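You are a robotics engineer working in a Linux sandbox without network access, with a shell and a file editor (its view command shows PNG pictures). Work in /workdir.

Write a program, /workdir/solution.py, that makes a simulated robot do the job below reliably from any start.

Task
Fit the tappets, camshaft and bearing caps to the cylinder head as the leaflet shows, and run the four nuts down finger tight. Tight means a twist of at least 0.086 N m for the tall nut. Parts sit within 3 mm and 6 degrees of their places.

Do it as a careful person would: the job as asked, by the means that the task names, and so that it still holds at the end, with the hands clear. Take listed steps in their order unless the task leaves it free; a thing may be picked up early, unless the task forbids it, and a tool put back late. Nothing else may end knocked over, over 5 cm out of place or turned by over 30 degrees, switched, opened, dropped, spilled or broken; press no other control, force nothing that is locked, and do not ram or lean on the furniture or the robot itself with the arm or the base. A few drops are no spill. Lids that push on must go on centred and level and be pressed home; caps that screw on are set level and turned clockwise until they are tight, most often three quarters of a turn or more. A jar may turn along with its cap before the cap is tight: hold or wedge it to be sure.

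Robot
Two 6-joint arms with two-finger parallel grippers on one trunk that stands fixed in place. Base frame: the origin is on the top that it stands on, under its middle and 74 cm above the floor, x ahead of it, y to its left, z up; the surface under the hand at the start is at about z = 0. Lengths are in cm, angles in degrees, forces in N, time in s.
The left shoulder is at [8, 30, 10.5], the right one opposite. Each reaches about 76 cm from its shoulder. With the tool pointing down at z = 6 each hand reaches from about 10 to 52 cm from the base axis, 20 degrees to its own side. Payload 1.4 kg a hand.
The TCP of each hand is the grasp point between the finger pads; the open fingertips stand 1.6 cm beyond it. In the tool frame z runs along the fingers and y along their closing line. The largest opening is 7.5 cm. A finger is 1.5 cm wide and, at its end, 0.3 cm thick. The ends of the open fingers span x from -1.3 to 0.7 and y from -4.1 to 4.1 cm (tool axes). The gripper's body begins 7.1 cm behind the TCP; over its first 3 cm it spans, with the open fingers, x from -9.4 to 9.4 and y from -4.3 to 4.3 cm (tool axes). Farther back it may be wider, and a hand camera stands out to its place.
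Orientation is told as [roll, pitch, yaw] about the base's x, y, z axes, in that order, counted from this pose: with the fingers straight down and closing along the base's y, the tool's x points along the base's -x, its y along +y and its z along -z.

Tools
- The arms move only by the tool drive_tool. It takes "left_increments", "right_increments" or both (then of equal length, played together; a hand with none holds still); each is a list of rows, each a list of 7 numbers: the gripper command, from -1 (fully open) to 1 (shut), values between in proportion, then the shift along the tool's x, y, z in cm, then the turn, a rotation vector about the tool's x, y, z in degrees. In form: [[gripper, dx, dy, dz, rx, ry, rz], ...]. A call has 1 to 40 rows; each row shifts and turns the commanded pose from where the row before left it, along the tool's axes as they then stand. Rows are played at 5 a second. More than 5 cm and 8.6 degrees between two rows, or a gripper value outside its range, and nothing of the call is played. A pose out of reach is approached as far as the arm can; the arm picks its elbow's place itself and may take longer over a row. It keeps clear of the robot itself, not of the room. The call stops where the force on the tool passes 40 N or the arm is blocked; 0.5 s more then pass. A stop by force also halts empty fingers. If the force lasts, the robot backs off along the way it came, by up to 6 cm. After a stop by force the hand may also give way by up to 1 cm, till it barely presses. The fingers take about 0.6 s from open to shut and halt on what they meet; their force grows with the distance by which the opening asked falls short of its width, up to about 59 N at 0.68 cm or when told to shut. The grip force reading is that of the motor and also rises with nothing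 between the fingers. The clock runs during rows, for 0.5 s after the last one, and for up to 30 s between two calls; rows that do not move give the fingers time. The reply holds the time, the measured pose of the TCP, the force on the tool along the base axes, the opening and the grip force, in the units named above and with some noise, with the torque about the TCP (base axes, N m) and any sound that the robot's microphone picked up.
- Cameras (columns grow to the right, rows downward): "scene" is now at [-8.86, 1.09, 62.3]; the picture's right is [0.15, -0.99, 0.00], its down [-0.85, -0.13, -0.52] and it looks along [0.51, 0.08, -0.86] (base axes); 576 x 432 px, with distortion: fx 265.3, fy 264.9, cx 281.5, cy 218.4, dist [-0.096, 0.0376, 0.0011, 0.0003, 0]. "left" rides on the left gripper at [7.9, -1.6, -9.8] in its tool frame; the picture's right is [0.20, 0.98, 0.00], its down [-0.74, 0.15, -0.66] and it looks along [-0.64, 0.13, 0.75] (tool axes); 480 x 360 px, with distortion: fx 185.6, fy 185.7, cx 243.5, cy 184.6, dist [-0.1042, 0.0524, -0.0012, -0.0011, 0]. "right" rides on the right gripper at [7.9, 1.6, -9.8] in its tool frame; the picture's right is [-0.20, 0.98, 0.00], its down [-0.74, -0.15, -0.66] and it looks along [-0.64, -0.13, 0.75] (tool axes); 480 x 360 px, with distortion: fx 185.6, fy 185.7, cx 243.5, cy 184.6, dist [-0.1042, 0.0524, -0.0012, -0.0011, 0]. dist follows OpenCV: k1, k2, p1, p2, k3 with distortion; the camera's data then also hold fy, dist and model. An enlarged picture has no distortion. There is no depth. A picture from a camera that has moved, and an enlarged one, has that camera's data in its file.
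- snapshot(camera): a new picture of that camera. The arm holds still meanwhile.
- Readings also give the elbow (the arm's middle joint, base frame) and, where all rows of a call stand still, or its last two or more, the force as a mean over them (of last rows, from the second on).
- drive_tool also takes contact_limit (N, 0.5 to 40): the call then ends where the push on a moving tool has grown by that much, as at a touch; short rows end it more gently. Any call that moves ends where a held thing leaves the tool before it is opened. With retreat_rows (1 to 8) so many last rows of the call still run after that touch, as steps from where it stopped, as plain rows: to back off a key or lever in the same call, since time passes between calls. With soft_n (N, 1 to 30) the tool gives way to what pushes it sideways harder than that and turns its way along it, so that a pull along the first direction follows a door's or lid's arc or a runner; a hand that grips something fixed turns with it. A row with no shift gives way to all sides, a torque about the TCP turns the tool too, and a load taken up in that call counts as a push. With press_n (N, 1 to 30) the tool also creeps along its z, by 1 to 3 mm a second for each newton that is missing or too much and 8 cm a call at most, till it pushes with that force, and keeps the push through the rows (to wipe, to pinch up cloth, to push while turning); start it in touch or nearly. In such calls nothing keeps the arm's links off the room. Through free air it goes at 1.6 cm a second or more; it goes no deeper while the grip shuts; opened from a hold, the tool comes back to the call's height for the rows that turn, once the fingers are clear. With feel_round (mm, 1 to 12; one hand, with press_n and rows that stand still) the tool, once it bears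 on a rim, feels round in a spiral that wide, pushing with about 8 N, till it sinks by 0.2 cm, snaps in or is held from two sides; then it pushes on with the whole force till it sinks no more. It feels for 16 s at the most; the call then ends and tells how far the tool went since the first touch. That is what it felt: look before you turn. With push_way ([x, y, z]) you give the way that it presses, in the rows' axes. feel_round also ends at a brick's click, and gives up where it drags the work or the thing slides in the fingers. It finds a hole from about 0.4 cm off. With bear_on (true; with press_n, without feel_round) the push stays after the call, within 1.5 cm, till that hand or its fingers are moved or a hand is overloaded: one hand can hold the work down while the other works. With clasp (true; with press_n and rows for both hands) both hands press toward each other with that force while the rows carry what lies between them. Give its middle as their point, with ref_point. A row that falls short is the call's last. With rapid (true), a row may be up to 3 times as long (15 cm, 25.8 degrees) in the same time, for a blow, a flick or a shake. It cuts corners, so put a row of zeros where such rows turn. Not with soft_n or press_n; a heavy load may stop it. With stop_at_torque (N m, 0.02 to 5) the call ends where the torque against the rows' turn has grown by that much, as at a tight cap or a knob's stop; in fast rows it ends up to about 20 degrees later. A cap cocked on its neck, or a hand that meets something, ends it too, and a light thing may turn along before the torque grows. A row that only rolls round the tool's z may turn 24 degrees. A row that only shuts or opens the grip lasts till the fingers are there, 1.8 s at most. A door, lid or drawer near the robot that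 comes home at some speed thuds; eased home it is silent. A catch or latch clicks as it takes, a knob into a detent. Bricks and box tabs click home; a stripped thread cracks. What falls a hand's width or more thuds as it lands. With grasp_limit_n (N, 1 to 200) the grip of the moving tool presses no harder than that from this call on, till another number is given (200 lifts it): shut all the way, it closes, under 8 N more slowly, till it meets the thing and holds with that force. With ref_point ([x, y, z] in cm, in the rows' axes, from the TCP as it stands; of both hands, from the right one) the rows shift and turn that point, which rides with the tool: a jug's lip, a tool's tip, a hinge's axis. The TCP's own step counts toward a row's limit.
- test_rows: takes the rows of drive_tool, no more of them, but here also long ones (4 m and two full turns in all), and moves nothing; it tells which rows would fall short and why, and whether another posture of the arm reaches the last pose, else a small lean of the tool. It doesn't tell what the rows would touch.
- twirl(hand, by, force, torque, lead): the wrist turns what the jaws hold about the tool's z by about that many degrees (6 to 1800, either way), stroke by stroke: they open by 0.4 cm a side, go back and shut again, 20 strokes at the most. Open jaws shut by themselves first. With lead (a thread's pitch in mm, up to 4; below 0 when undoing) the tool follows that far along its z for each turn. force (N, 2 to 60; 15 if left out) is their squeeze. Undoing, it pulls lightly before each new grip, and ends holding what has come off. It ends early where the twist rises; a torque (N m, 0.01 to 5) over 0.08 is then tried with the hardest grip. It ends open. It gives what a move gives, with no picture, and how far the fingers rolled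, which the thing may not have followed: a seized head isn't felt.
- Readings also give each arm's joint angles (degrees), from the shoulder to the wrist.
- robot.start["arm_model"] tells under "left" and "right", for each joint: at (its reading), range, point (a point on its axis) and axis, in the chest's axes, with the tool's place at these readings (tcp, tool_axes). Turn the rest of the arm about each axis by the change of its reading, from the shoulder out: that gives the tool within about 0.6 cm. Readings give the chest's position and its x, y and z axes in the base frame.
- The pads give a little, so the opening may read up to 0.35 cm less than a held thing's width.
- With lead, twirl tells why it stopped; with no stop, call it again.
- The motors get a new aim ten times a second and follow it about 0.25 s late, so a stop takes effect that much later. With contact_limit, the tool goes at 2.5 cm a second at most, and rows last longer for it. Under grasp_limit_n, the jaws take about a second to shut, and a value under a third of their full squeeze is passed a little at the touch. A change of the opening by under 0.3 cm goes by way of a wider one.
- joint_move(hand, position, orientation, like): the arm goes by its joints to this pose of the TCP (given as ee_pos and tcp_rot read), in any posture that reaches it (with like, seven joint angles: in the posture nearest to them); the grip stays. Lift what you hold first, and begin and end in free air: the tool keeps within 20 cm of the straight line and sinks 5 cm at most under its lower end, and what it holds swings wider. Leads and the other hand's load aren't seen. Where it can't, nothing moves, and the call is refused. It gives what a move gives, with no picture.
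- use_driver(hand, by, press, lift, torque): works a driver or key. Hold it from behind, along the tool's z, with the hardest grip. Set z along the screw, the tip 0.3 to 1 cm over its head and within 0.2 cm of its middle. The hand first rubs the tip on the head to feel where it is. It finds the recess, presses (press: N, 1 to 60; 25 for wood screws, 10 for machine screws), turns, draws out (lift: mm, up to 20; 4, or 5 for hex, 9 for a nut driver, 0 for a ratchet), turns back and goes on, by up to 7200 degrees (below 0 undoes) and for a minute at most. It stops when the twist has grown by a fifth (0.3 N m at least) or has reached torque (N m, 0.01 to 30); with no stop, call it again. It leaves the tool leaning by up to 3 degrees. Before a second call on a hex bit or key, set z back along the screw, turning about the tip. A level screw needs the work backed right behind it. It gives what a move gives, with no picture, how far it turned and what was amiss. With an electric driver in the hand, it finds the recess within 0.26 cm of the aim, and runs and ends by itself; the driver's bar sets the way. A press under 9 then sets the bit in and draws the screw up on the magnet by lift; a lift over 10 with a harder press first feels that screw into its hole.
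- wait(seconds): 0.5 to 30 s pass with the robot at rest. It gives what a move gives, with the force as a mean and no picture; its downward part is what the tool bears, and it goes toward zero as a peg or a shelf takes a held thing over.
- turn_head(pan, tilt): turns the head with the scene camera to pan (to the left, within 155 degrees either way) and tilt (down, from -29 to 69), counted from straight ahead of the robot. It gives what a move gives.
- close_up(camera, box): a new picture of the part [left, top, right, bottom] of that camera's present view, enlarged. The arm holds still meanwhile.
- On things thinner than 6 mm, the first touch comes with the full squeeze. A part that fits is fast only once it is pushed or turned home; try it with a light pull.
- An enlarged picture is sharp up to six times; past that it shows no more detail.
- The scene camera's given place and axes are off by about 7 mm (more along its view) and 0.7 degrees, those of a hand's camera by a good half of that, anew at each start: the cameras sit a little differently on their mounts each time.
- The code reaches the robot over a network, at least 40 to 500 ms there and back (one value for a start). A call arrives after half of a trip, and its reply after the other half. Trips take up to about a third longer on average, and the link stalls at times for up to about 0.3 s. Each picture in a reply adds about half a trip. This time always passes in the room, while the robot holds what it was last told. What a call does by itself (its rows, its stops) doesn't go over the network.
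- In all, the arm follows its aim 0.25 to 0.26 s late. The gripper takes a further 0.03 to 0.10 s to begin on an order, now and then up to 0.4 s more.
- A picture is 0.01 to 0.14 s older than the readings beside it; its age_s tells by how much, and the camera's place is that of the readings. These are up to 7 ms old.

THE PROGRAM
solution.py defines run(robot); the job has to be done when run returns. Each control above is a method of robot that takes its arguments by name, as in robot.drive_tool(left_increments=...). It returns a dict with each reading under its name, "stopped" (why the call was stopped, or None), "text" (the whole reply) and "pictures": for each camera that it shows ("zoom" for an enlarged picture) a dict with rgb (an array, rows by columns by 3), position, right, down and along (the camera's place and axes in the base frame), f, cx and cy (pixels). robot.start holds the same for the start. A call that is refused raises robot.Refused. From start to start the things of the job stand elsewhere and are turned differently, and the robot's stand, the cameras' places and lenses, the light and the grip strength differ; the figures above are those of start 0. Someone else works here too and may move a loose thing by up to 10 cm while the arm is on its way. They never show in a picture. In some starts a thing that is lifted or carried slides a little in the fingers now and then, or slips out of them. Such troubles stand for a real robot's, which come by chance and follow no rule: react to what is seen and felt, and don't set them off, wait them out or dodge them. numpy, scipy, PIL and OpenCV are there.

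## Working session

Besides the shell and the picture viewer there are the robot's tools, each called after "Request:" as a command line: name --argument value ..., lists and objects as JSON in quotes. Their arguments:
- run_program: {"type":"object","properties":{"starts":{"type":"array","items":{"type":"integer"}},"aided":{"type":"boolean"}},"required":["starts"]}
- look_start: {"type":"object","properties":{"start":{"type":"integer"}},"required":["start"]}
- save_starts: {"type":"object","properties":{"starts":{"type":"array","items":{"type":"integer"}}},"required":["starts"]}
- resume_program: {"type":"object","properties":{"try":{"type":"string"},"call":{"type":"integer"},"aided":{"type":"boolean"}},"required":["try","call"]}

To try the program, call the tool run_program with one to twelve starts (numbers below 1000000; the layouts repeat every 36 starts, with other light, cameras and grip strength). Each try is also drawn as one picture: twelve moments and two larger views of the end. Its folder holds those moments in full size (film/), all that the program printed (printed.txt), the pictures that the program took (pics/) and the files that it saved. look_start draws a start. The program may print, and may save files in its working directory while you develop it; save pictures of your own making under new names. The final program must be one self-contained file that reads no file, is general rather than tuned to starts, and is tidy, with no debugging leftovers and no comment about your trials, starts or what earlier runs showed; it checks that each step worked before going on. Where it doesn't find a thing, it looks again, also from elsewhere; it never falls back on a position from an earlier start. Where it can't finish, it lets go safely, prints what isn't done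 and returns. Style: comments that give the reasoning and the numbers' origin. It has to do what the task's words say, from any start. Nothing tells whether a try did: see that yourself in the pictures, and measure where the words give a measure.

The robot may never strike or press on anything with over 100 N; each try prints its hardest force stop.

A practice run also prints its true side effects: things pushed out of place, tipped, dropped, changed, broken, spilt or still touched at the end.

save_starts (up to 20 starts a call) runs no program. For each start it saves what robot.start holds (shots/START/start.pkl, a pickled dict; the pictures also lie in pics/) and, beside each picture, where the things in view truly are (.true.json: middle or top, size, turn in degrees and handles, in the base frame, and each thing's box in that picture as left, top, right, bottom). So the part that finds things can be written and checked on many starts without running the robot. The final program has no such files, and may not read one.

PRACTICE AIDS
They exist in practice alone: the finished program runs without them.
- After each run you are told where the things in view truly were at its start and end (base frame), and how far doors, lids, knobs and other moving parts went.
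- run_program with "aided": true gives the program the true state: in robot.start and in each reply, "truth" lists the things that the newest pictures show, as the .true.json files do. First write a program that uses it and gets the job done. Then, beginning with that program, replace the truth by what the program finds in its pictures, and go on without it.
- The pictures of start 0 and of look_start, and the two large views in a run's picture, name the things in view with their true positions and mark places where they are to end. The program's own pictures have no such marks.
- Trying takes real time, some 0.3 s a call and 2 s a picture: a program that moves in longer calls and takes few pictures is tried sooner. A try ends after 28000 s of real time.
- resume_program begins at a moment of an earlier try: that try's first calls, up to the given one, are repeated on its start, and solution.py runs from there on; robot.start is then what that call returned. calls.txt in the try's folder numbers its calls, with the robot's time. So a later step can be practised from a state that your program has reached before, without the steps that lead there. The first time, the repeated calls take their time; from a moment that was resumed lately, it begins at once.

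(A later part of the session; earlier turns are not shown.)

```bash
cd /workdir; cat src/e_arm.py src/f_eyes.py
```

```text
# ---------------------------------------------------------------- the arm: its bulk and its motion

class Trouble(Exception):
    """A step did not work out; whoever catches it looks again and tries anew."""


def finger_balls():
    """Balls (x, y, z, radius) that fill one finger, y counted from its inner face."""
    balls, z = [], FINGER_TIP - 0.15
    while z > FINGER[-1, 0]:
        back, thick = (np.interp(-z, -FINGER[:, 0], FINGER[:, i]) for i in (1, 2))
        r, step = thick / 2, max(0.4, 0.55 * thick)
        xs = np.linspace(back + r, FINGER_FRONT - r, 2 + int((FINGER_FRONT - back - thick) / step))
        balls += [(x, r, z, r) for x in xs]
        z -= step
    return np.array(balls)


FINGER_BALLS = finger_balls()
# The gripper's plate and motor, and the camera on its stalk, from the robot's description.
HAND_BALLS = np.array([(x, y, -8.7, 2.0) for x in (-7.6, -5.3, -3, -0.7) for y in (-2.6, 0, 2.6)]
                      + [(-4.4, 0, z, 3.4) for z in (-11.5, -14, -16.6)]
                      + [(x, 0, -12, 1.8) for x in (0.5, 3, 5.5)])
CAMERA_RADIUS, LINK_RADIUS = 2.4, 3.8


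def balls_of(model, step=0.45):
    """Points (x, y, z, 0) spread over the edges of a model's solids."""
    points = []
    for solid in model.solids:
        for face in ConvexHull(solid.corners).simplices:
            for a, b in itertools.combinations(solid.corners[face], 2):
                points += list(np.linspace(a, b, 2 + int(np.linalg.norm(b - a) / step)))
    points = np.array(points)
    points = points[np.unique(np.floor(points / step), axis=0, return_index=True)[1]]
    return np.c_[points, np.zeros(len(points))]


def clearance(centres, radii, solids, floor=0.0, enough=3.0):
    """For each row of balls the least gap to the solids and the level `floor`, counted up to `enough`."""
    flat = centres.reshape(-1, 3)
    radii = np.broadcast_to(radii, centres.shape[:-1]).ravel()
    gaps = np.minimum(flat[:, 2] - radii - floor, enough)
    rise = flat[:, 2] - radii - enough
    order = np.argsort(rise)
    for solid in solids:
        low, high = solid.corners.min(0), solid.corners.max(0)
        near = order[:np.searchsorted(rise, high[2], sorter=order)]
        for axis in (1, 0):
            near = near[np.abs(flat[near, axis] - (low[axis] + high[axis]) / 2)
                        < (high[axis] - low[axis]) / 2 + radii[near] + enough]
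        if len(near):
            outside = np.linalg.norm(np.maximum(np.maximum(low - flat[near], flat[near] - high), 0), axis=1)
            inside = solid.distance(flat[near])
            gaps[near] = np.minimum(gaps[near], np.where(outside > 0, np.maximum(outside, inside), inside) - radii[near])
    return gaps.reshape(centres.shape[:-1]).min(-1)


def line_of(a, b, step=1.5):
    """Postures from a to b, without a, about `step` cm apart at the hand."""
    n = 1 + int(np.abs((b - a) * LEVERS).sum() / step)
    return np.linspace(a, b, n + 1)[1:]


LEVERS = np.radians([40, 35, 30, 22, 17, 10])  # cm that the hand's far parts move for a degree of each joint
FRICTION = np.array([0.22, 0.62, 0.5, 0.3, 0.38, 0.35])  # degrees by which each joint trails its command
PLAY = np.array([0.135, 0, 0, 0, 0.035, 0.04])  # degrees by which a link trails its motor; weight holds the others
STIFFNESS = np.array([80, 80, 80, 10, 10, 10]) * 100 * np.pi / 180  # N cm for a degree off the command
WIDEST = 7.5


class Arm:
    """One arm. Postures are in motor degrees; tool poses are true ones, as far as the calibration knows."""

    def __init__(self, robot, side):
        self.robot, self.side = robot, side
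        self.chain = Chain(robot.start, side)
        self.q = self.first_q = self.chain.solve(read_pose(robot.start, side))
        self.play = np.zeros(6)
        self.note(robot.start)
        self.aim = self.q.copy()  # the commanded posture, which the robot keeps but does not tell
        self.asked = WIDEST
        self.told_mount = inv(read_pose(robot.start, side)) @ View(robot.start["pictures"][side]).read
        self.mount = self.told_mount
        self.errors = np.zeros(13)  # six joint offsets, the give of four joints under the hand's weight, a shift
        self.load = None  # the balls of a held thing, in the tool's axes
        self.weight, self.weight_at = 0.0, np.zeros(3)

    def note_pose(self, T):
        q = self.chain.solve(T)
        self.q, self.play = q, np.clip(self.play - (q - self.q), -PLAY, PLAY)

    def note(self, reply):
        self.note_pose(read_pose(reply, self.side))
        self.opening = reply[self.side + "_opening"]
        self.force = np.array(reply[self.side + "_contact_force"])
        self.moment = np.array(reply[self.side + "_moment"])

    def bent(self, q, errors=None):
        """The true joint angles at motor angles q."""
        errors = self.errors if errors is None else errors
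        joints, R = self.chain.frame(q)
        hand = joints[..., 3, :] + 6 * R[..., 2]
        hinge = spin(2, q[..., 0])[..., 1]
        axes = np.stack([hinge, hinge, hinge, (R @ spin(2, -q[..., 5]))[..., 0]], -2)
        levers = (np.cross(hand[..., None, :] - joints, -Z) * axes).sum(-1)
        true = q + errors[:6]
        true[..., 1:5] += errors[6:10] * levers
        return true

    def tool(self, q=None, errors=None):
        errors = self.errors if errors is None else errors
        return pose(errors[10:]) @ self.chain.tool(self.bent(self.q + self.play if q is None else q, errors))

    def posture(self, T):
        q = true = self.chain.solve(pose(-self.errors[10:]) @ T)
        for _ in range(2):
            q = true - (self.bent(q) - q)
        return q

    def balls(self, q, opening, load=None):
        """Centres (postures x balls x 3) and radii of the balls that fill the hand, and centres along the arm."""
        fingers = [FINGER_BALLS * [1, s, 1, 1] + [0, s * opening / 2, 0, 0] for s in (-1, 1)]
        own = np.concatenate(fingers + [HAND_BALLS, [np.r_[self.mount[:3, 3], CAMERA_RADIUS]]]
                             + ([] if load is None else [load]))
        joints, R = self.chain.frame(self.bent(np.atleast_2d(q)))
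        joints += self.errors[10:]
        hand = joints[:, 3:] + (own[:, :3] + self.chain.reach) @ R.transpose(0, 2, 1)
        links = [np.linspace(joints[:, i], joints[:, i + 1], n, axis=1) for i, n in ((0, 6), (1, 7), (2, 2))]
        return hand, own[:, 3], np.concatenate(links, 1)

    def gaps(self, q, solids, opening=None, load=None, floor=0.0):
        """For each posture the least gap to the solids and the mat, and from the hand to its own arm."""
        hand, radii, links = self.balls(q, self.opening if opening is None else opening, load)
        own = [self.chain.base + z * Z for z in (2, 6, 10)]
        own = np.concatenate([np.broadcast_to(own, (len(links), 3, 3)), links[:, :5]], 1)
        apart = np.linalg.norm(hand[:, ::2, None] - own[:, None], axis=-1).min(-1) - radii[::2]
        return np.minimum.reduce([clearance(hand, radii, solids, floor), clearance(links[:, 2:], LINK_RADIUS, solids),
                                  apart.min(-1) - LINK_RADIUS - 2.5])

    def solids(self):
        """This arm as others have to see it."""
        joints = self.chain.frame(self.bent(self.q))[0] + self.errors[10:]
        T = self.tool()
        links = [drum(a - 3 * unit(b - a), b + 3 * unit(b - a), 4.5, 8) for a, b in zip(joints, joints[1:])]
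        hand = [box((-9.4, 1), (-6.5, 6.5), (-19, -5)), drum(self.mount[:3, 3] + X, (0, 0, -12), 2.6, 8)]
        foot = drum(self.chain.base, self.chain.base + 13 * Z, 5.5, 8)
        return [foot] + links + moved(hand + Fingers(self.opening).screens, T)

    def give(self, q, force, point=(0, 0, 0)):
        """Degrees by which the command must lead q for a point of the tool to bear with that force (N)."""
        arm = self.chain.tool(q)[:3, :3] @ np.asarray(point, float)
        return self.chain.jacobian(q).T @ np.r_[force, np.cross(arm, force)] / STIFFNESS

    def command(self, q):
        """The command that holds the arm at q with its load."""
        return q + self.give(q, self.weight * Z, self.weight_at) if self.weight else q

    def drive(self, aims, openings=None, step=3.0, **options):
        """Play commanded postures, in rows of at most `step` cm. Tells whether the robot stopped early."""
        path, asked = [self.aim], []
        for i, aim in enumerate(aims):
            aim = np.clip(aim, self.chain.limits[:, 0] + 0.2, self.chain.limits[:, 1] - 0.2)
            self.asked = self.asked if openings is None else openings[i]
            for n in itertools.count(1):
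                part = np.linspace(path[-1], aim, n + 1)
                T = self.chain.tool(part)
                d = np.array([gap(a, b) for a, b in zip(T, T[1:])])
                if np.linalg.norm(d[:, :3], axis=1).max() < step and np.linalg.norm(d[:, 3:], axis=1).max() < np.radians(8.4):
                    break
            path += list(part[1:])
            asked += [self.asked] * n
        T = self.chain.tool(np.array(path))
        rows = [[1 - 2 * w / WIDEST, *d[:3], *np.degrees(d[3:])] for w, d in zip(asked, map(gap, T, T[1:]))]
        for first in range(0, len(rows), 40):
            chunk = np.array(rows[first:first + 40]).tolist()
            reply = self.robot.drive_tool(**{self.side + "_increments": chunk}, **options)
            self.note(reply)
            self.aim = path[first + len(chunk)]
            if reply["stopped"] or "out of reach" in reply["text"]:
                self.aim = self.command(self.q)  # after a stop the command lies about where the tool is
                return True
        return False

    def glide(self, postures, step=3.0, **options):
        """Move along postures; each joint's command leads by its friction, so that it arrives."""
        aims, before = [], self.q + self.play
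        lead = np.clip(self.aim - self.command(before), -FRICTION, FRICTION)
        for q in postures:
            moves = np.abs(q - before) > 0.12
            lead = np.where(moves, (FRICTION + PLAY) * np.sign(q - before), 0.7 * lead)
            aims.append(self.command(q) + lead)
            before = np.where(moves, q, before)
        return self.drive(aims, step=step, **options)

    def straight(self, T, step=1.5, **options):
        """Move the tool in a straight line to T."""
        start = self.tool()
        d = gap(start, T)
        n = 1 + int(max(np.linalg.norm(d[:3]) / step, np.degrees(np.linalg.norm(d[3:])) / 6))
        postures = self.posture(np.array([nudge(start, d * (i + 1) / n) for i in range(n)]))
        if np.isnan(postures).any():
            raise Trouble("a straight move leaves the arm's reach")
        return self.glide(postures, step=2 * step, **options)

    def settle(self, T, tolerance=0.06, tries=4):
        """Come to rest at T in free air. A dying shake frees each joint from its friction."""
        q = self.posture(T)
        if np.isnan(q).any():
            raise Trouble("a pose is out of the arm's reach")
        for _ in range(tries):
            rest = self.command(q)
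            self.drive([rest + (-1) ** i * FRICTION * (2 - 0.17 * i) for i in range(8)] + [rest])
            # The arm now stands at its command, so a difference is an error in what we hold the command to be.
            off, self.play = self.q - q, np.zeros(6)
            self.aim = self.aim + np.where(np.abs(off) > FRICTION, 0.9, 0.4) * off
            miss = self.tool()[:3, 3] - T[:3, 3]
            if np.linalg.norm(miss * [1, 1, 0.4]) < tolerance:
                break

    def land(self, T, tolerance=0.06, tries=5):
        """Come down onto T. The joints stop short by their friction, but by the same each time that they come
        from the same side: so back off and come again, with the miss taken off."""
        q = self.posture(T)
        back = self.posture(up(T, 0.7)) - q
        if np.isnan(back).any():
            raise Trouble("a pose is out of the arm's reach")
        back = np.where(back < 0, -1, 1) * np.maximum(np.abs(back), 0.5)
        lead = -np.sign(back) * (FRICTION + PLAY)
        for _ in range(tries):
            rest = self.command(q)
            self.drive([rest + back - lead] * 2 + [rest + back / 2 + lead, rest + lead, rest + lead])
            lead -= 0.5 * (self.q + self.play - q)
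            if np.linalg.norm((self.tool() - T)[:3, 3] * [1, 1, 0.15]) < tolerance:
                break

    def push(self, start, end, step=0.4, **options):
        """Go on as far as from one tool pose to the other, the command keeping its present lead."""
        d = gap(start, end)
        n = 1 + int(max(np.linalg.norm(d[:3]) / step, np.degrees(np.linalg.norm(d[3:])) / 6))
        postures = self.posture(np.array([nudge(start, d * i / n) for i in range(n + 1)]))
        if np.isnan(postures).any():
            raise Trouble("a straight move leaves the arm's reach")
        return self.drive(self.aim + postures[1:] - postures[0], **options)

    def grip(self, opening, rows=4, **options):
        self.drive([self.aim] * rows, [opening] * rows, **options)

    def route(self, goal, solids, margin=1.5):
        """Corner postures of a free way to the goal, or None. Near its ends it may be as tight as they are."""
        start, rng = self.q, np.random.default_rng(0)
        ends = self.gaps(np.array([start, goal]), solids, load=self.load)

        def free(corners):
            q = np.concatenate([line_of(a, b) for a, b in zip([start] + corners, corners)])
            far = [np.abs((q - end) * LEVERS).sum(1) for end in (start, goal)]
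            need = np.minimum(margin, np.minimum(ends[0] + 0.1 * far[0], ends[1] + 0.1 * far[1]) - 0.25)
            return all((self.gaps(q[i::3], solids, load=self.load) >= need[i::3]).all() for i in range(min(3, len(q))))

        if free([goal]):
            return [goal]
        # Detours: two postures along the way, raised at the shoulder and otherwise varied.
        for spread in (0.5, 1.0, 2.0):
            share = np.sort(rng.choice([0, 0, 0.3, 0.5, 0.7, 1, 1], (150, 2)), axis=1)[..., None]
            change = rng.normal(0, spread, (150, 1, 6)) * [3, 6, 10, 12, 6, 12] - [0, 12 * spread, 0, 0, 0, 0]
            vias = start + share * (goal - start) + change + rng.normal(0, 3 * spread, (150, 2, 6))
            vias = np.clip(vias, self.chain.limits[:, 0] + 4, self.chain.limits[:, 1] - 4)
            vias = vias[self.gaps(vias.reshape(-1, 6), solids, load=self.load).reshape(-1, 2).min(1) > margin]
            ways = [[a, b, goal] for a, b in vias]
            ways.sort(key=lambda way: np.linalg.norm(np.diff([start] + way, axis=0) * LEVERS, axis=1).sum())
            for way in ways:
                if free(way):
                    return way
        return None

    def travel(self, goal, solids, margin=1.5, step=3.5):
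        way = self.route(goal, solids, margin)
        if way is None:
            raise Trouble(f"no free way for the {self.side} arm")
        if self.glide(way, step):
            raise Trouble(f"the {self.side} arm was stopped on its way")


# ---------------------------------------------------------------- cameras and calibration

class Eye:
    """A camera, on an arm or (without one) on the pole. Its views carry `pose`, where it truly was."""

    def __init__(self, robot, name, arm=None):
        self.robot, self.name, self.arm = robot, name, arm
        picture = robot.start["pictures"][name]
        self.size = np.array(picture["rgb"].shape[1::-1], float)
        self.f, self.c = picture["f"], np.array([picture["cx"], picture["cy"]])
        self.bulge = picture["dist"][:2]
        self.error = np.eye(4)  # the pole camera's true place in its told axes
        self.read = View(picture).read

    def where(self):
        return self.arm.tool() @ self.arm.mount if self.arm else self.read @ self.error

    def develop(self, picture):
        view = View(picture)
        self.read, view.eye = view.read, self
        if self.arm:
            self.arm.note_pose(view.read @ inv(self.arm.told_mount))
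            view.q = self.arm.q + self.arm.play
            view.fingers = moved(Fingers(self.arm.opening).screens, inv(self.arm.mount))
        else:
            view.fingers = []
        view.pose = self.where()
        return view

    def snapshot(self):
        return self.develop(self.robot.snapshot(camera=self.name)["pictures"][self.name])

    def pixels(self, points, camera=None):
        """Where points show in the plain picture, and which of them lie in it."""
        q = apply(inv(self.where() if camera is None else camera), points)
        xy = q[..., :2] / np.maximum(q[..., 2:], 1e-3)
        r2 = np.minimum((xy ** 2).sum(-1, keepdims=True), 1.5)
        pixels = self.c + self.f * xy * (1 + self.bulge[0] * r2 + self.bulge[1] * r2 ** 2)
        return pixels, (q[..., 2] > 2) & ((pixels > 0) & (pixels < self.size)).all(-1)

    def zoom(self, points, margin=0.0, widest=1.0):
        """A close-up of the points with `margin` cm round them, at most that share of the picture wide."""
        points = np.atleast_2d(points)
        pixels, shown = self.pixels(points)
        if not shown.any():
            raise Trouble(f"the {self.name} camera does not face what it should look at")
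        low, high = pixels[shown].min(0), pixels[shown].max(0)
        pad = 2 * margin * self.f / np.linalg.norm(points[shown].mean(0) - self.where()[:3, 3])
        size = self.size * np.clip(((high - low + pad) / self.size).max(), 1 / 6, widest)
        corner = np.clip((low + high - size) / 2, 0, self.size - size)
        frame = [int(round(v)) for v in (*corner, *(corner + size))]
        return self.develop(self.robot.close_up(camera=self.name, box=frame)["pictures"]["zoom"])


def loosened(info, T, shift, degrees):
    """What is known of a model at T in a camera's axes, if that camera is itself unsure by so much."""
    A = adjoint(inv(T))
    return np.linalg.inv(np.linalg.inv(info + 1e-3 * np.eye(6)) + A @ np.linalg.inv(prior_of(shift, degrees)) @ A.T)


class Calibration:
    """Joint errors, camera mounts and the head's place, solved together from all sightings so far."""

    # How far each unknown may be off at first: joint offsets (degrees; the wrist has the large ones), their give
    # (degrees for a cm of the hand's lever), the arm's place (cm), and a camera's place (cm) and turn (degrees).
    ARM = np.r_[0.5, 0.4, 0.5, 2.5, 2.5, 3.0, 0.004, 0.004, 0.008, 0.015, [0.2] * 3, [0.35] * 6]
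    GIVE = np.array([0.013, 0.013, 0.013, 0.045])
    POLE = np.r_[0.6, 0.6, 1.0, [0.6] * 3]

    def __init__(self, eyes, head):
        self.eyes, self.first_head, self.head = eyes, head, head
        self.spans = {"left": slice(0, 19), "right": slice(19, 38), "scene": slice(38, 44)}
        self.scale = np.r_[self.ARM, self.ARM, self.POLE, 3.0, 3.0, 5.0]
        self.x = np.zeros(len(self.scale))
        self.sightings = {name: [] for name in eyes}

    def add(self, view, fit, of_head=True):
        """A fit of the head or, in a hand's camera, of that hand's fingers."""
        slack = (0.02, 0.05) if not of_head else (0.05, 0.17) if view.eye.arm else (0.1, 0.1)
        weight = np.linalg.cholesky(loosened(fit.info, fit.T, *slack)).T
        self.sightings[view.eye.name].append((view.q if view.eye.arm else view.read, inv(fit.T), weight, of_head))

    def unpack(self, x, name):
        """A camera's joint errors and mount, and the head's pose."""
        values = x * self.scale
        own, arm = values[self.spans[name]], self.eyes[name].arm
        mount = nudge(arm.told_mount if arm else np.eye(4), np.r_[own[-6:-3], np.radians(own[-3:])])
        if arm:  # the readings are right where the arm first stood, whatever the offsets are
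            own[6:10] += self.GIVE
            own[10:13] += (arm.chain.tool(arm.first_q) - arm.chain.tool(arm.first_q + own[:6]))[:3, 3]
        return own[:-6], mount, self.first_head @ flat_pose(values[-3], values[-2], 0, values[-1])

    def misses(self, x, name):
        errors, mount, head = self.unpack(x, name)
        arm = self.eyes[name].arm
        at, seen, weight, of_head = (np.array(column) for column in zip(*self.sightings[name]))
        carrier = arm.tool(at, errors) if arm else at
        D = seen @ np.where(of_head[:, None, None], np.linalg.inv(carrier @ mount) @ head, inv(mount))
        return np.einsum("nij,nj->ni", weight, np.c_[D[:, :3, 3], turn_of(D[:, :3, :3])])

    def solve(self):
        n = len(self.x)
        for _ in range(5):
            A, b = np.eye(n), -self.x
            for name in (name for name in self.eyes if self.sightings[name]):
                miss = self.misses(self.x, name)
                trust = 1 / (1 + (miss ** 2).sum(1) / 30)  # a sighting that disagrees with the rest counts less
                J = np.zeros(miss.shape + (n,))
                for i in np.r_[self.spans[name], n - 3:n]:
                    J[..., i] = (self.misses(self.x + 1e-4 * np.eye(n)[i], name) - miss) / 1e-4
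                A += np.einsum("s,sij,sik->jk", trust, J, J)
                b = b - np.einsum("s,sij,si->j", trust, J, miss)
            self.x = self.x + np.linalg.solve(A, b)
        for name, eye in self.eyes.items():
            errors, mount, self.head = self.unpack(self.x, name)
            if eye.arm:
                eye.arm.errors, eye.arm.mount = errors, mount
            else:
                eye.error = mount
```

```bash
cd /workdir; cat src/g_cell.py src/h_find.py
```

```text
# ---------------------------------------------------------------- the work cell: what stands where

SIDES = {"left": 1, "right": -1}
# The camera's pole with its foot, and the plates that the arms stand on.
STAND = [drum((0, 0, 0), (0, 0, 5), 5.3, 12), drum((0, 0, 0), (-14, 0, 62), 2.6, 8)]
STAND += [box((1.5, 9.1), (y - 10.2, y + 10.2), (0, 0.8)) for y in (-30, 30)]


def on_plane(view, pixels, z):
    """Where the rays through the pixels meet the level z, and which of them go down at all."""
    rays = view.ray(pixels) @ view.pose[:3, :3].T
    down = rays[..., 2] < -0.05
    return view.pose[:3, 3] + rays * ((z - view.pose[2, 3]) / np.minimum(rays[..., 2], -0.05))[..., None], down


def grid_of(view):
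    return np.stack(np.meshgrid(np.arange(view.size[0]), np.arange(view.size[1])), -1)


def head_in(view, model):
    """The head in a view from the pole, found by the two red ends of its plate."""
    r, g, b = np.log(view.soft(0.6) + 12).transpose(2, 0, 1)
    red = cv2.dilate(((r - g > 0.35) & (g - b < 0.3)).astype(np.uint8), np.ones((2, 2)))
    ends = [(x, y, 0.6) for x in np.arange(-5.5, 6) for y in (-14.3, -13.3, 15.9, 16.9)]
    beside = [(x, y, 0.6) for x in np.arange(-5.5, 6) for y in (-18, -6, 8, 20.5)]
    places = np.array([(x, y, 0) for x in np.arange(5, 55.0) for y in np.arange(-35, 36.0)])
    ranked = []
    for yaw in range(0, 180, 5):
        pixels = view.pixel(apply(inv(view.pose), places[:, None] + np.r_[ends, beside] @ about(Z, yaw).T))
        u, v = np.clip(np.rint(pixels).astype(int), 0, view.size - 1).transpose(2, 0, 1)
        hits = red[v, u].reshape(len(places), 2, -1, 4).mean(2)
        # Each end counts by its root, so that two half hidden ends beat one patch of something red.
        score = np.sqrt(hits[:, 0, :2].mean(1)) + np.sqrt(hits[:, 0, 2:].mean(1)) - 2 * hits[:, 1].mean(1)
        ranked.append((score.max(), yaw, places[score.argmax()]))
    guesses = [inv(view.pose) @ pose(place, about(Z, yaw)) @ T for _, yaw, place in sorted(ranked, key=lambda r: -r[0])[:5]
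               for T in (np.eye(4), flat_pose(0, 2.5, 0, 180))]
    return search(view, model, guesses, prior_of((3, 3, 1), (1, 1, 6)), 4.0, tries=6)


def levelled(T):
    """The nearest pose that stands upright on the mat."""
    return flat_pose(T[0, 3], T[1, 3], 0, yaw_of(T[:3, 0]))


def tool_poses(arm, points, lean, side, roll):
    """Tool poses at the points: the tip leans outward and sideways, and the tool is rolled about itself."""
    bearing = np.degrees(np.arctan2(*(points - arm.chain.base)[:, 1::-1].T))
    return poses(points, spin(2, bearing) @ spin(1, -lean) @ TOOL_DOWN @ spin(0, side) @ spin(2, roll))


class Part:
    """A loose part: lying at `rests`, or held by `arm` at `held` in the tool's axes."""

    def __init__(self, model, rests):
        self.model, self.rests = model, rests
        self.arm = self.held = None
        self.fitted = False

    @property
    def pose(self):
        return self.arm.tool() @ self.held if self.arm else self.rests

    def solids(self):
        return moved(self.model.solids, self.pose)


class Cell:
    """The robot and everything it knows of the table."""

    def __init__(self, robot):
        self.robot = robot
        self.arms = {side: Arm(robot, side) for side in SIDES}
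        self.eyes = {side: Eye(robot, side, arm) for side, arm in self.arms.items()}
        self.eyes["scene"] = Eye(robot, "scene")
        self.head_model, self.leaflet_model = Head(), Leaflet()
        self.calibration = self.leaflet = self.mat = None
        self.parts = []
        self.rng = np.random.default_rng(1)

    @property
    def head(self):
        return self.calibration.head

    def fixtures(self):
        solids = list(STAND)
        if self.calibration:
            solids += moved(self.head_model.bulk + rest_solids(), self.head)
        if self.leaflet is not None:
            solids += moved(self.leaflet_model.solids, self.leaflet)
        if self.mat is not None:  # a wall stands along the mat's far edge
            far = apply(inv(self.head), self.mat.corners)[:, 0].max()
            solids.append(box((far, far + 10), (-120, 120), (0, 120)).moved(self.head))
        return solids

    def other(self, arm):
        return next(other for other in self.arms.values() if other is not arm)

    def obstacles(self, arm, but=None):
        loose = [s for part in self.parts if part is not but and not part.arm for s in part.solids()]
        return self.fixtures() + loose + self.other(arm).solids()

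    def park(self, arm, bearing=20.0):
        """Fold the arm up over its own corner, turned outward by the bearing."""
        goal = np.array([SIDES[arm.side] * bearing, -25, 115, 65, 90, 0])
        if np.abs(arm.q - goal).max() > 3:
            arm.travel(goal, self.obstacles(arm), 2.5)

    def aim_scene(self, pan, tilt=60.0):
        self.robot.turn_head(pan=float(pan), tilt=float(tilt))
        return self.eyes["scene"].snapshot()

    def find_head(self):
        eye = self.eyes["scene"]
        for pan in (0, 30, -30, 60, -60):
            view = self.aim_scene(pan)
            fit = head_in(view, self.head_model)
            if fit.score < 0.55:
                continue
            rough = view.pose @ fit.T
            view = eye.zoom(apply(rough, self.head_model.bulk[-7].corners), 5.0)
            guesses = [inv(view.pose) @ rough @ T for T in (np.eye(4), flat_pose(0, 2.5, 0, 180))]
            fit = search(view, self.head_model, guesses, prior_of(2, 2), 2.0)
            if fit.score > 0.6:
                self.calibration = Calibration(self.eyes, levelled(view.pose @ fit.T))
                self.calibration.add(view, fit)
                self.calibration.solve()
                return
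        raise Trouble("the cylinder head is not to be seen")

    def sight_fingers(self, arm):
        """Pin the hand camera's place against the open fingers."""
        model = Fingers(arm.opening)
        tips = [(x, s * model.half, z) for s in (-1, 1) for x, z in ((0.6, 1.5), (-2.7, -1), (0.6, -4))]
        view = self.eyes[arm.side].zoom(apply(arm.tool(), tips), 1.5)
        T = inv(arm.mount)
        reach = 1.2 * view.f / np.linalg.norm(T[:3, 3])
        starts = [swung(view, T, shift) for _, shift in best_shifts(view, model, T, reach, count=2)]
        fit = max((fit_edges(view, model, start, prior_of(0.4, 0.4), 12, (), T) for start in starts + [T]),
                  key=lambda fit: fit.score)
        if fit.score > 0.6:
            self.calibration.add(view, fit, of_head=False)
        return fit

    def screens(self, view, but=None):
        """What may hide things from a view, in its camera's axes."""
        solids = [s for part in self.parts if part is not but for s in part.solids()]
        return moved(solids, inv(view.pose)) + view.fingers

    def sight_head(self, arm, near=None, unsure=False):
        """Fit the head in a hand's camera, note the sighting, and give the head's pose as this arm has it."""
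        eye = self.eyes[arm.side]
        if near is None:
            view = eye.zoom(apply(self.head, self.head_model.edges(10 * Z).arrays()[0]), 1.0, 0.7 if unsure else 0.5)
        else:
            view = eye.zoom(near, 7.0, 0.5)
        T, screens = inv(view.pose) @ self.head, self.screens(view)
        middle = apply(inv(T), view.ray(view.size / 2) * np.linalg.norm(apply(T, 7 * Z)) * 0.9)
        if unsure:  # the roll joint has the largest error
            guesses = [inv(arm.mount) @ pose(R=about(Z, roll)) @ arm.mount @ T for roll in (0, -3, 3, -6, 6)]
            fit = search(view, self.head_model, guesses, prior_of(2, 4), 4.0, screens, point=middle)
        else:
            fit = search(view, self.head_model, [T], prior_of(0.7, 1.5), 1.0, screens, 2, middle)
        self.shown(view, self.head_model, fit, screens)
        if fit.score < 0.6 or fit.count < 100:
            return None
        self.calibration.add(view, fit)
        return view.pose @ fit.T

    def shown(self, view, model, fit, screens, note=""):
        pass

    def calibrate(self, arm, count=6):
        """Look at the head from postures that differ as much as they can, at first from well away."""
        self.sight_fingers(arm)
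        n, rng, eye = 1500, self.rng, self.eyes[arm.side]
        points = apply(self.head, rng.uniform((-18, -22, 4), (8, 22, 22), (n, 3)))
        q = arm.posture(tool_poses(arm, points, rng.uniform(-5, 40, n), rng.normal(0, 10, n), rng.uniform(-100, 100, n)))
        q = q[arm.chain.room(q) > 3]
        marks = apply(self.head, [(x, y, 8) for x in (-4, 4) for y in (-11, -6, 0, 6, 13)])
        cameras = arm.tool(q) @ arm.mount
        facing = np.array([np.mean(np.abs(eye.pixels(marks, C)[0] / eye.size - (0.5, 0.35)).max(1) < 0.27) for C in cameras])
        q = q[(facing > 0.55) & (cameras[:, 2, 3] > 17)]
        done = []
        for _ in range(2 * count):
            solids = self.obstacles(arm)
            margin = 2.9 if len(done) < 2 else 2.0
            unlike = np.min([np.linalg.norm((q - p) / [20, 15, 20, 15, 10, 50], axis=1) for p in done], axis=0) \
                if done else arm.tool(q)[:, 2, 3]
            unlike[arm.gaps(q, solids) < margin] = -1
            if len(done) == count or unlike.max() < 0:
                break
            goal, q = q[unlike.argmax()], np.delete(q, unlike.argmax(), 0)
            if arm.route(goal, solids, margin) is None:
                continue
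            arm.travel(goal, solids, margin)
            if self.sight_head(arm, unsure=len(done) < 4) is not None:
                done.append(goal)
                self.calibration.solve()
        if len(done) < 3:
            raise Trouble(f"the {arm.side} camera does not make out the head")


# ---------------------------------------------------------------- finding the loose parts

def greenness(view, sigma=0.8):
    """Log of green over red: about 0.45 on the mat and 0 on metal, whatever the light."""
    soft = view.soft(sigma)
    return np.log((soft[..., 1] + 12) / (soft[..., 0] + 12))


def silhouette(view, solids, grow=0.0):
    """The pixels that solids (base axes) cover, each grown by so many cm."""
    mask = np.zeros(view.size[::-1], np.uint8)
    for solid in solids:
        q = apply(inv(view.pose), solid.corners)
        front, back = q[q[:, 2] >= 2], q[q[:, 2] < 2]
        if len(front):
            cuts = front[:, None] + (back - front[:, None]) * ((2 - front[:, 2:]) / (back[:, 2] - front[:, 2:]))[..., None]
            q = np.r_[front, cuts.reshape(-1, 3)]
            pixels = view.pixel(q[:, None] + ring_points((0, 0, 0), grow, 6)).reshape(-1, 2)
            cv2.fillConvexPoly(mask, cv2.convexHull(np.rint(pixels).astype(np.int32)), 1)
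    return mask > 0


def mat_in(view):
    """The mat as a thin solid: the hull of the picture's large green areas."""
    green = greenness(view, 1.5)
    green = (green > np.percentile(green, 90) - 0.17).astype(np.uint8)
    _, labels, stats, _ = cv2.connectedComponentsWithStats(cv2.erode(green, np.ones((3, 3))))
    ground, down = on_plane(view, grid_of(view), 0.0)
    points = ground[down & (labels > 0) & (stats[labels, cv2.CC_STAT_AREA] > 300)][:, :2]
    outline = cv2.approxPolyDP(cv2.convexHull(points.astype(np.float32)), 1.0, True)[:, 0]
    return Solid([(x, y, z) for x, y in outline for z in (-50, 50)])


def leaflet_in(view, model, head, screens):
    """The card stands behind the head and faces the same way, give or take."""
    guesses = [inv(view.pose) @ head @ flat_pose(x, y, 0, yaw) for x in (27, 34) for y in (-6, 6) for yaw in (-10, 0, 10)]
    return search(view, model, guesses, prior_of((6, 6, 0.5), (0.7, 0.7, 6)), 8.0, screens, 8, 13 * Z)


def lying(model, lie, yaw, spot):
    """A model in one of its ways to lie, turned by the yaw, with its middle over the spot."""
    T = flat_pose(0, 0, 0, yaw) @ lie
    return pose((np.asarray(spot) - apply(T, model.middle)) * [1, 1, 0]) @ T


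class Patch:
    """A connected part of a picture that is neither mat nor anything known."""

    def __init__(self, view, mask):
        self.mask, pixels = mask, np.argwhere(mask)[:, ::-1]
        self.points = on_plane(view, pixels, 1.2)[0]
        self.middle = self.points.mean(0)
        self.area = len(pixels) * (np.linalg.norm(self.middle - view.pose[:3, 3]) / view.f) ** 2
        way = np.linalg.eigh(np.cov((self.points - self.middle)[:, :2].T) + 1e-6 * np.eye(2))[1][:, 1]
        self.yaw, self.length = yaw_of(way), np.ptp(self.points[:, :2] @ way)
        colours = np.log(view.soft(0.7)[mask] + 12)
        self.brass = np.mean(colours[:, 0] - colours[:, 2] > 0.45)


class Finder(Cell):
    """Looks for the loose parts."""

    def __init__(self, robot):
        super().__init__(robot)
        self.large, self.small = Tappet("large tappet", 1.45), Tappet("small tappet", 1.2)
        self.camshaft, self.cap, self.nut = Camshaft(), Cap(), Nut()
        self.wanted = {self.large: 2, self.small: 2, self.camshaft: 1, self.cap: 2, self.nut: 4}
        self.unseen = None

    def missing(self):
        return [model for model, count in self.wanted.items() if sum(p.model is model for p in self.parts) < count]

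    def known(self):
        return (self.fixtures() + [s for part in self.parts for s in part.solids()]
                + [s for arm in self.arms.values() for s in arm.solids()])

    def find_room(self):
        """The mat with the wall behind it, and the leaflet."""
        bearing = yaw_of(apply(self.head, 30 * X))
        for pan, tilt in ((0, 60), (bearing, 50), (bearing - 20, 45), (bearing + 20, 55)):
            view = self.aim_scene(pan, tilt)
            if self.mat is None:
                self.mat = mat_in(view)
            screens = moved([s for arm in self.arms.values() for s in arm.solids()], inv(view.pose))
            fit = leaflet_in(view, self.leaflet_model, self.head, screens)
            self.shown(view, self.leaflet_model, fit, screens)
            if fit.score > 0.6 and fit.count > 80:
                self.leaflet = levelled(view.pose @ fit.T)
                return
        raise Trouble("the leaflet is not to be seen")

    def patches(self, view):
        ground, down = on_plane(view, grid_of(view), 0.0)
        free = down & (self.mat.distance(ground) < -1.0) & ~silhouette(view, self.known(), 0.6)
        if free.sum() < 100:
            return []
        green, light = greenness(view), view.soft(0.8)[..., 1]
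        strange = (green < np.median(green[free]) - 0.15) | (light < 0.3 * np.median(light[free]))
        strange = cv2.morphologyEx(strange.astype(np.uint8), cv2.MORPH_CLOSE, np.ones((3, 3))) * free
        count, labels, stats, _ = cv2.connectedComponentsWithStats(strange)
        found = [Patch(view, labels == i) for i in range(1, count) if stats[i, cv2.CC_STAT_AREA] > 5]
        return sorted((patch for patch in found if patch.area > 0.6), key=lambda patch: -patch.area)

    def fit_part(self, view, model, guesses, reach, screens, prior=((2, 2, 0.3), (1, 1, 10)), tries=3):
        """The best fit from guesses in base axes; `prior` tells in base axes how far they may be off."""
        fit = search(view, model, [inv(view.pose) @ T for T in guesses], prior_at(guesses[0], *prior, model.middle),
                     reach, screens, tries, model.middle)
        if model is self.camshaft and fit.score > 0.3 and prior[1][2] > 5:
            fit = self.fit_roll(view, fit, screens)
        return fit

    def fit_roll(self, view, fit, screens):
        """Only the lobes show how the camshaft is rolled, so try it all round."""
        prior = prior_of(0.5, (2, 15, 2))
        fits = [fit_edges(view, self.camshaft, fit.T @ pose(R=about(Y, roll)), prior, 5.0, screens) for roll in range(0, 360, 30)]
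        return max(fits, key=lambda fit: fit.score)

    def identify(self, view, patch):
        """The part that explains the patch, if any. Standing parts are tried before toppled ones."""
        screens = moved(self.known(), inv(view.pose))
        models = [m for m in self.missing() if (m is self.nut) == (patch.brass > 0.4) or patch.length > 4]
        models = [m for m in models if m is not self.camshaft or patch.length > 4]
        best = (0.0, None, None)
        for rank in range(3):
            for model in (m for m in models if len(m.lies) > rank):
                lie, period = model.lies[rank]
                if model.length > 8 and patch.length > 5:
                    along = 90 * (model is self.camshaft)
                    yaws = [patch.yaw + along + flip + off for flip in range(0, period, 180) for off in (0, -6, 6, -14, 14)]
                else:
                    yaws = range(0, max(period, 1), 15)
                reach = 1.0 + 0.5 * min(abs(model.length - patch.length), 16)
                fit = self.fit_part(view, model, [lying(model, lie, yaw, patch.middle) for yaw in yaws], reach, screens)
                T = view.pose @ fit.T
                covered = (silhouette(view, moved(model.solids, T), 0.2) & patch.mask).sum() / patch.mask.sum()
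                merit = fit.score * fit.count / (fit.count + 8) * min(1.0, 0.75 + covered / 2) * (covered > 0.1)
                self.shown(view, model, fit, screens, f"rank {rank} merit {merit:.2f} covered {covered:.2f}")
                if merit > best[0]:
                    best = (merit, model, T)
            if best[0] > 0.68:
                break
        return Part(*best[1:]) if best[0] > 0.55 else None

    def scan(self, eye):
        """Take a picture, and a close-up of each patch in it."""
        view = eye.snapshot()
        hidden = silhouette(view, self.known(), 1.5)
        q = apply(inv(view.pose), self.unseen)
        u, v = np.clip(np.rint(view.pixel(q)).astype(int), 0, view.size - 1).T
        self.unseen = self.unseen[hidden[v, u] | (q[:, 2] < 2) | ~view.inside(view.pixel(q), 10)]
        for patch in self.patches(view)[:20]:
            if not self.missing() or silhouette(view, self.known(), 0.6)[patch.mask].mean() > 0.8:
                continue
            close = eye.zoom(patch.points, 3.0)
            for _ in range(3):  # parts that lie close together make one patch
                near = [p for p in self.patches(close) if np.linalg.norm(p.middle - patch.middle) < 1.5 + patch.length / 2]
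                part = self.identify(close, near[0]) if near and self.missing() else None
                if part is None:
                    break
                self.parts.append(part)

    def viewpoint(self, arm):
        """A free posture whose camera sees the most of the unseen mat, and how much that is."""
        n, rng, eye, solids = 400, self.rng, self.eyes[arm.side], self.obstacles(arm)
        points = self.unseen[rng.integers(len(self.unseen), size=n)] + rng.uniform((-12, -12, 12), (8, 12, 26), (n, 3))
        q = arm.posture(tool_poses(arm, points, rng.uniform(-10, 50, n), rng.normal(0, 12, n), rng.uniform(-110, 110, n)))
        q = q[arm.chain.room(q) > 3][:80]
        q = q[arm.gaps(q, solids) > 2.5] if len(q) else q
        seen = []
        for camera in arm.tool(q) @ arm.mount if len(q) else ():
            pixels, shown = eye.pixels(self.unseen, camera)
            shown &= (np.abs(pixels / eye.size - (0.5, 0.3)) < (0.4, 0.24)).all(1)  # the fingers fill the lower half
            shown &= np.linalg.norm(self.unseen - camera[:3, 3], axis=1) < 50
            seen.append(in_sight(camera[:3, 3], self.unseen[shown], solids, 0.7).sum())
        return (max(seen), q[np.argmax(seen)]) if seen else (0, None)

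    def survey(self, needed=None):
        """Forget the loose parts and find them anew: from the pole, then with the hands wherever that can't see."""
        self.parts = [part for part in self.parts if part.fitted]
        cells = np.array([(x, y, 1.0) for x in np.arange(-15, 75, 2.0) for y in np.arange(-70, 71, 2.0)])
        reach = np.min([np.linalg.norm(cells - arm.chain.base, axis=1) for arm in self.arms.values()], axis=0)
        cells = cells[(self.mat.distance(cells) < -2) & (reach > 7) & (reach < 62)]
        self.unseen = cells[clearance(cells[:, None], 0.0, self.fixtures(), -9) > 0.7]
        for bearing in (20, -10):
            for arm in self.arms.values():
                self.park(arm, bearing)
            self.aim_scene(0)
            if self.camshaft in self.missing():
                self.check_rest()
            self.scan(self.eyes["scene"])
            if not self.missing():
                return
        for _ in range(10):
            if not self.missing() or not len(self.unseen):
                break
            (count, q), arm = max(((self.viewpoint(arm), arm) for arm in self.arms.values()), key=lambda v: v[0][0])
            if count and arm.route(q, self.obstacles(arm), 2.5):
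                arm.travel(q, self.obstacles(arm), 2.5)
                self.scan(self.eyes[arm.side])
                self.park(arm)

    def check_rest(self):
        T = self.head @ REST
        view = self.eyes["scene"].zoom(apply(T, corners_of(self.camshaft.solids)), 2.0)
        screens = moved(self.known(), inv(view.pose))
        fit = self.fit_part(view, self.camshaft, [T, T @ flat_pose(0, 0, 0, 180)], 1.0, screens, ((0.5, 0.5, 0.3), (1, 1, 6)))
        self.shown(view, self.camshaft, fit, screens, "rest")
        if fit.score > 0.6:
            self.parts.append(Part(self.camshaft, view.pose @ fit.T))
```

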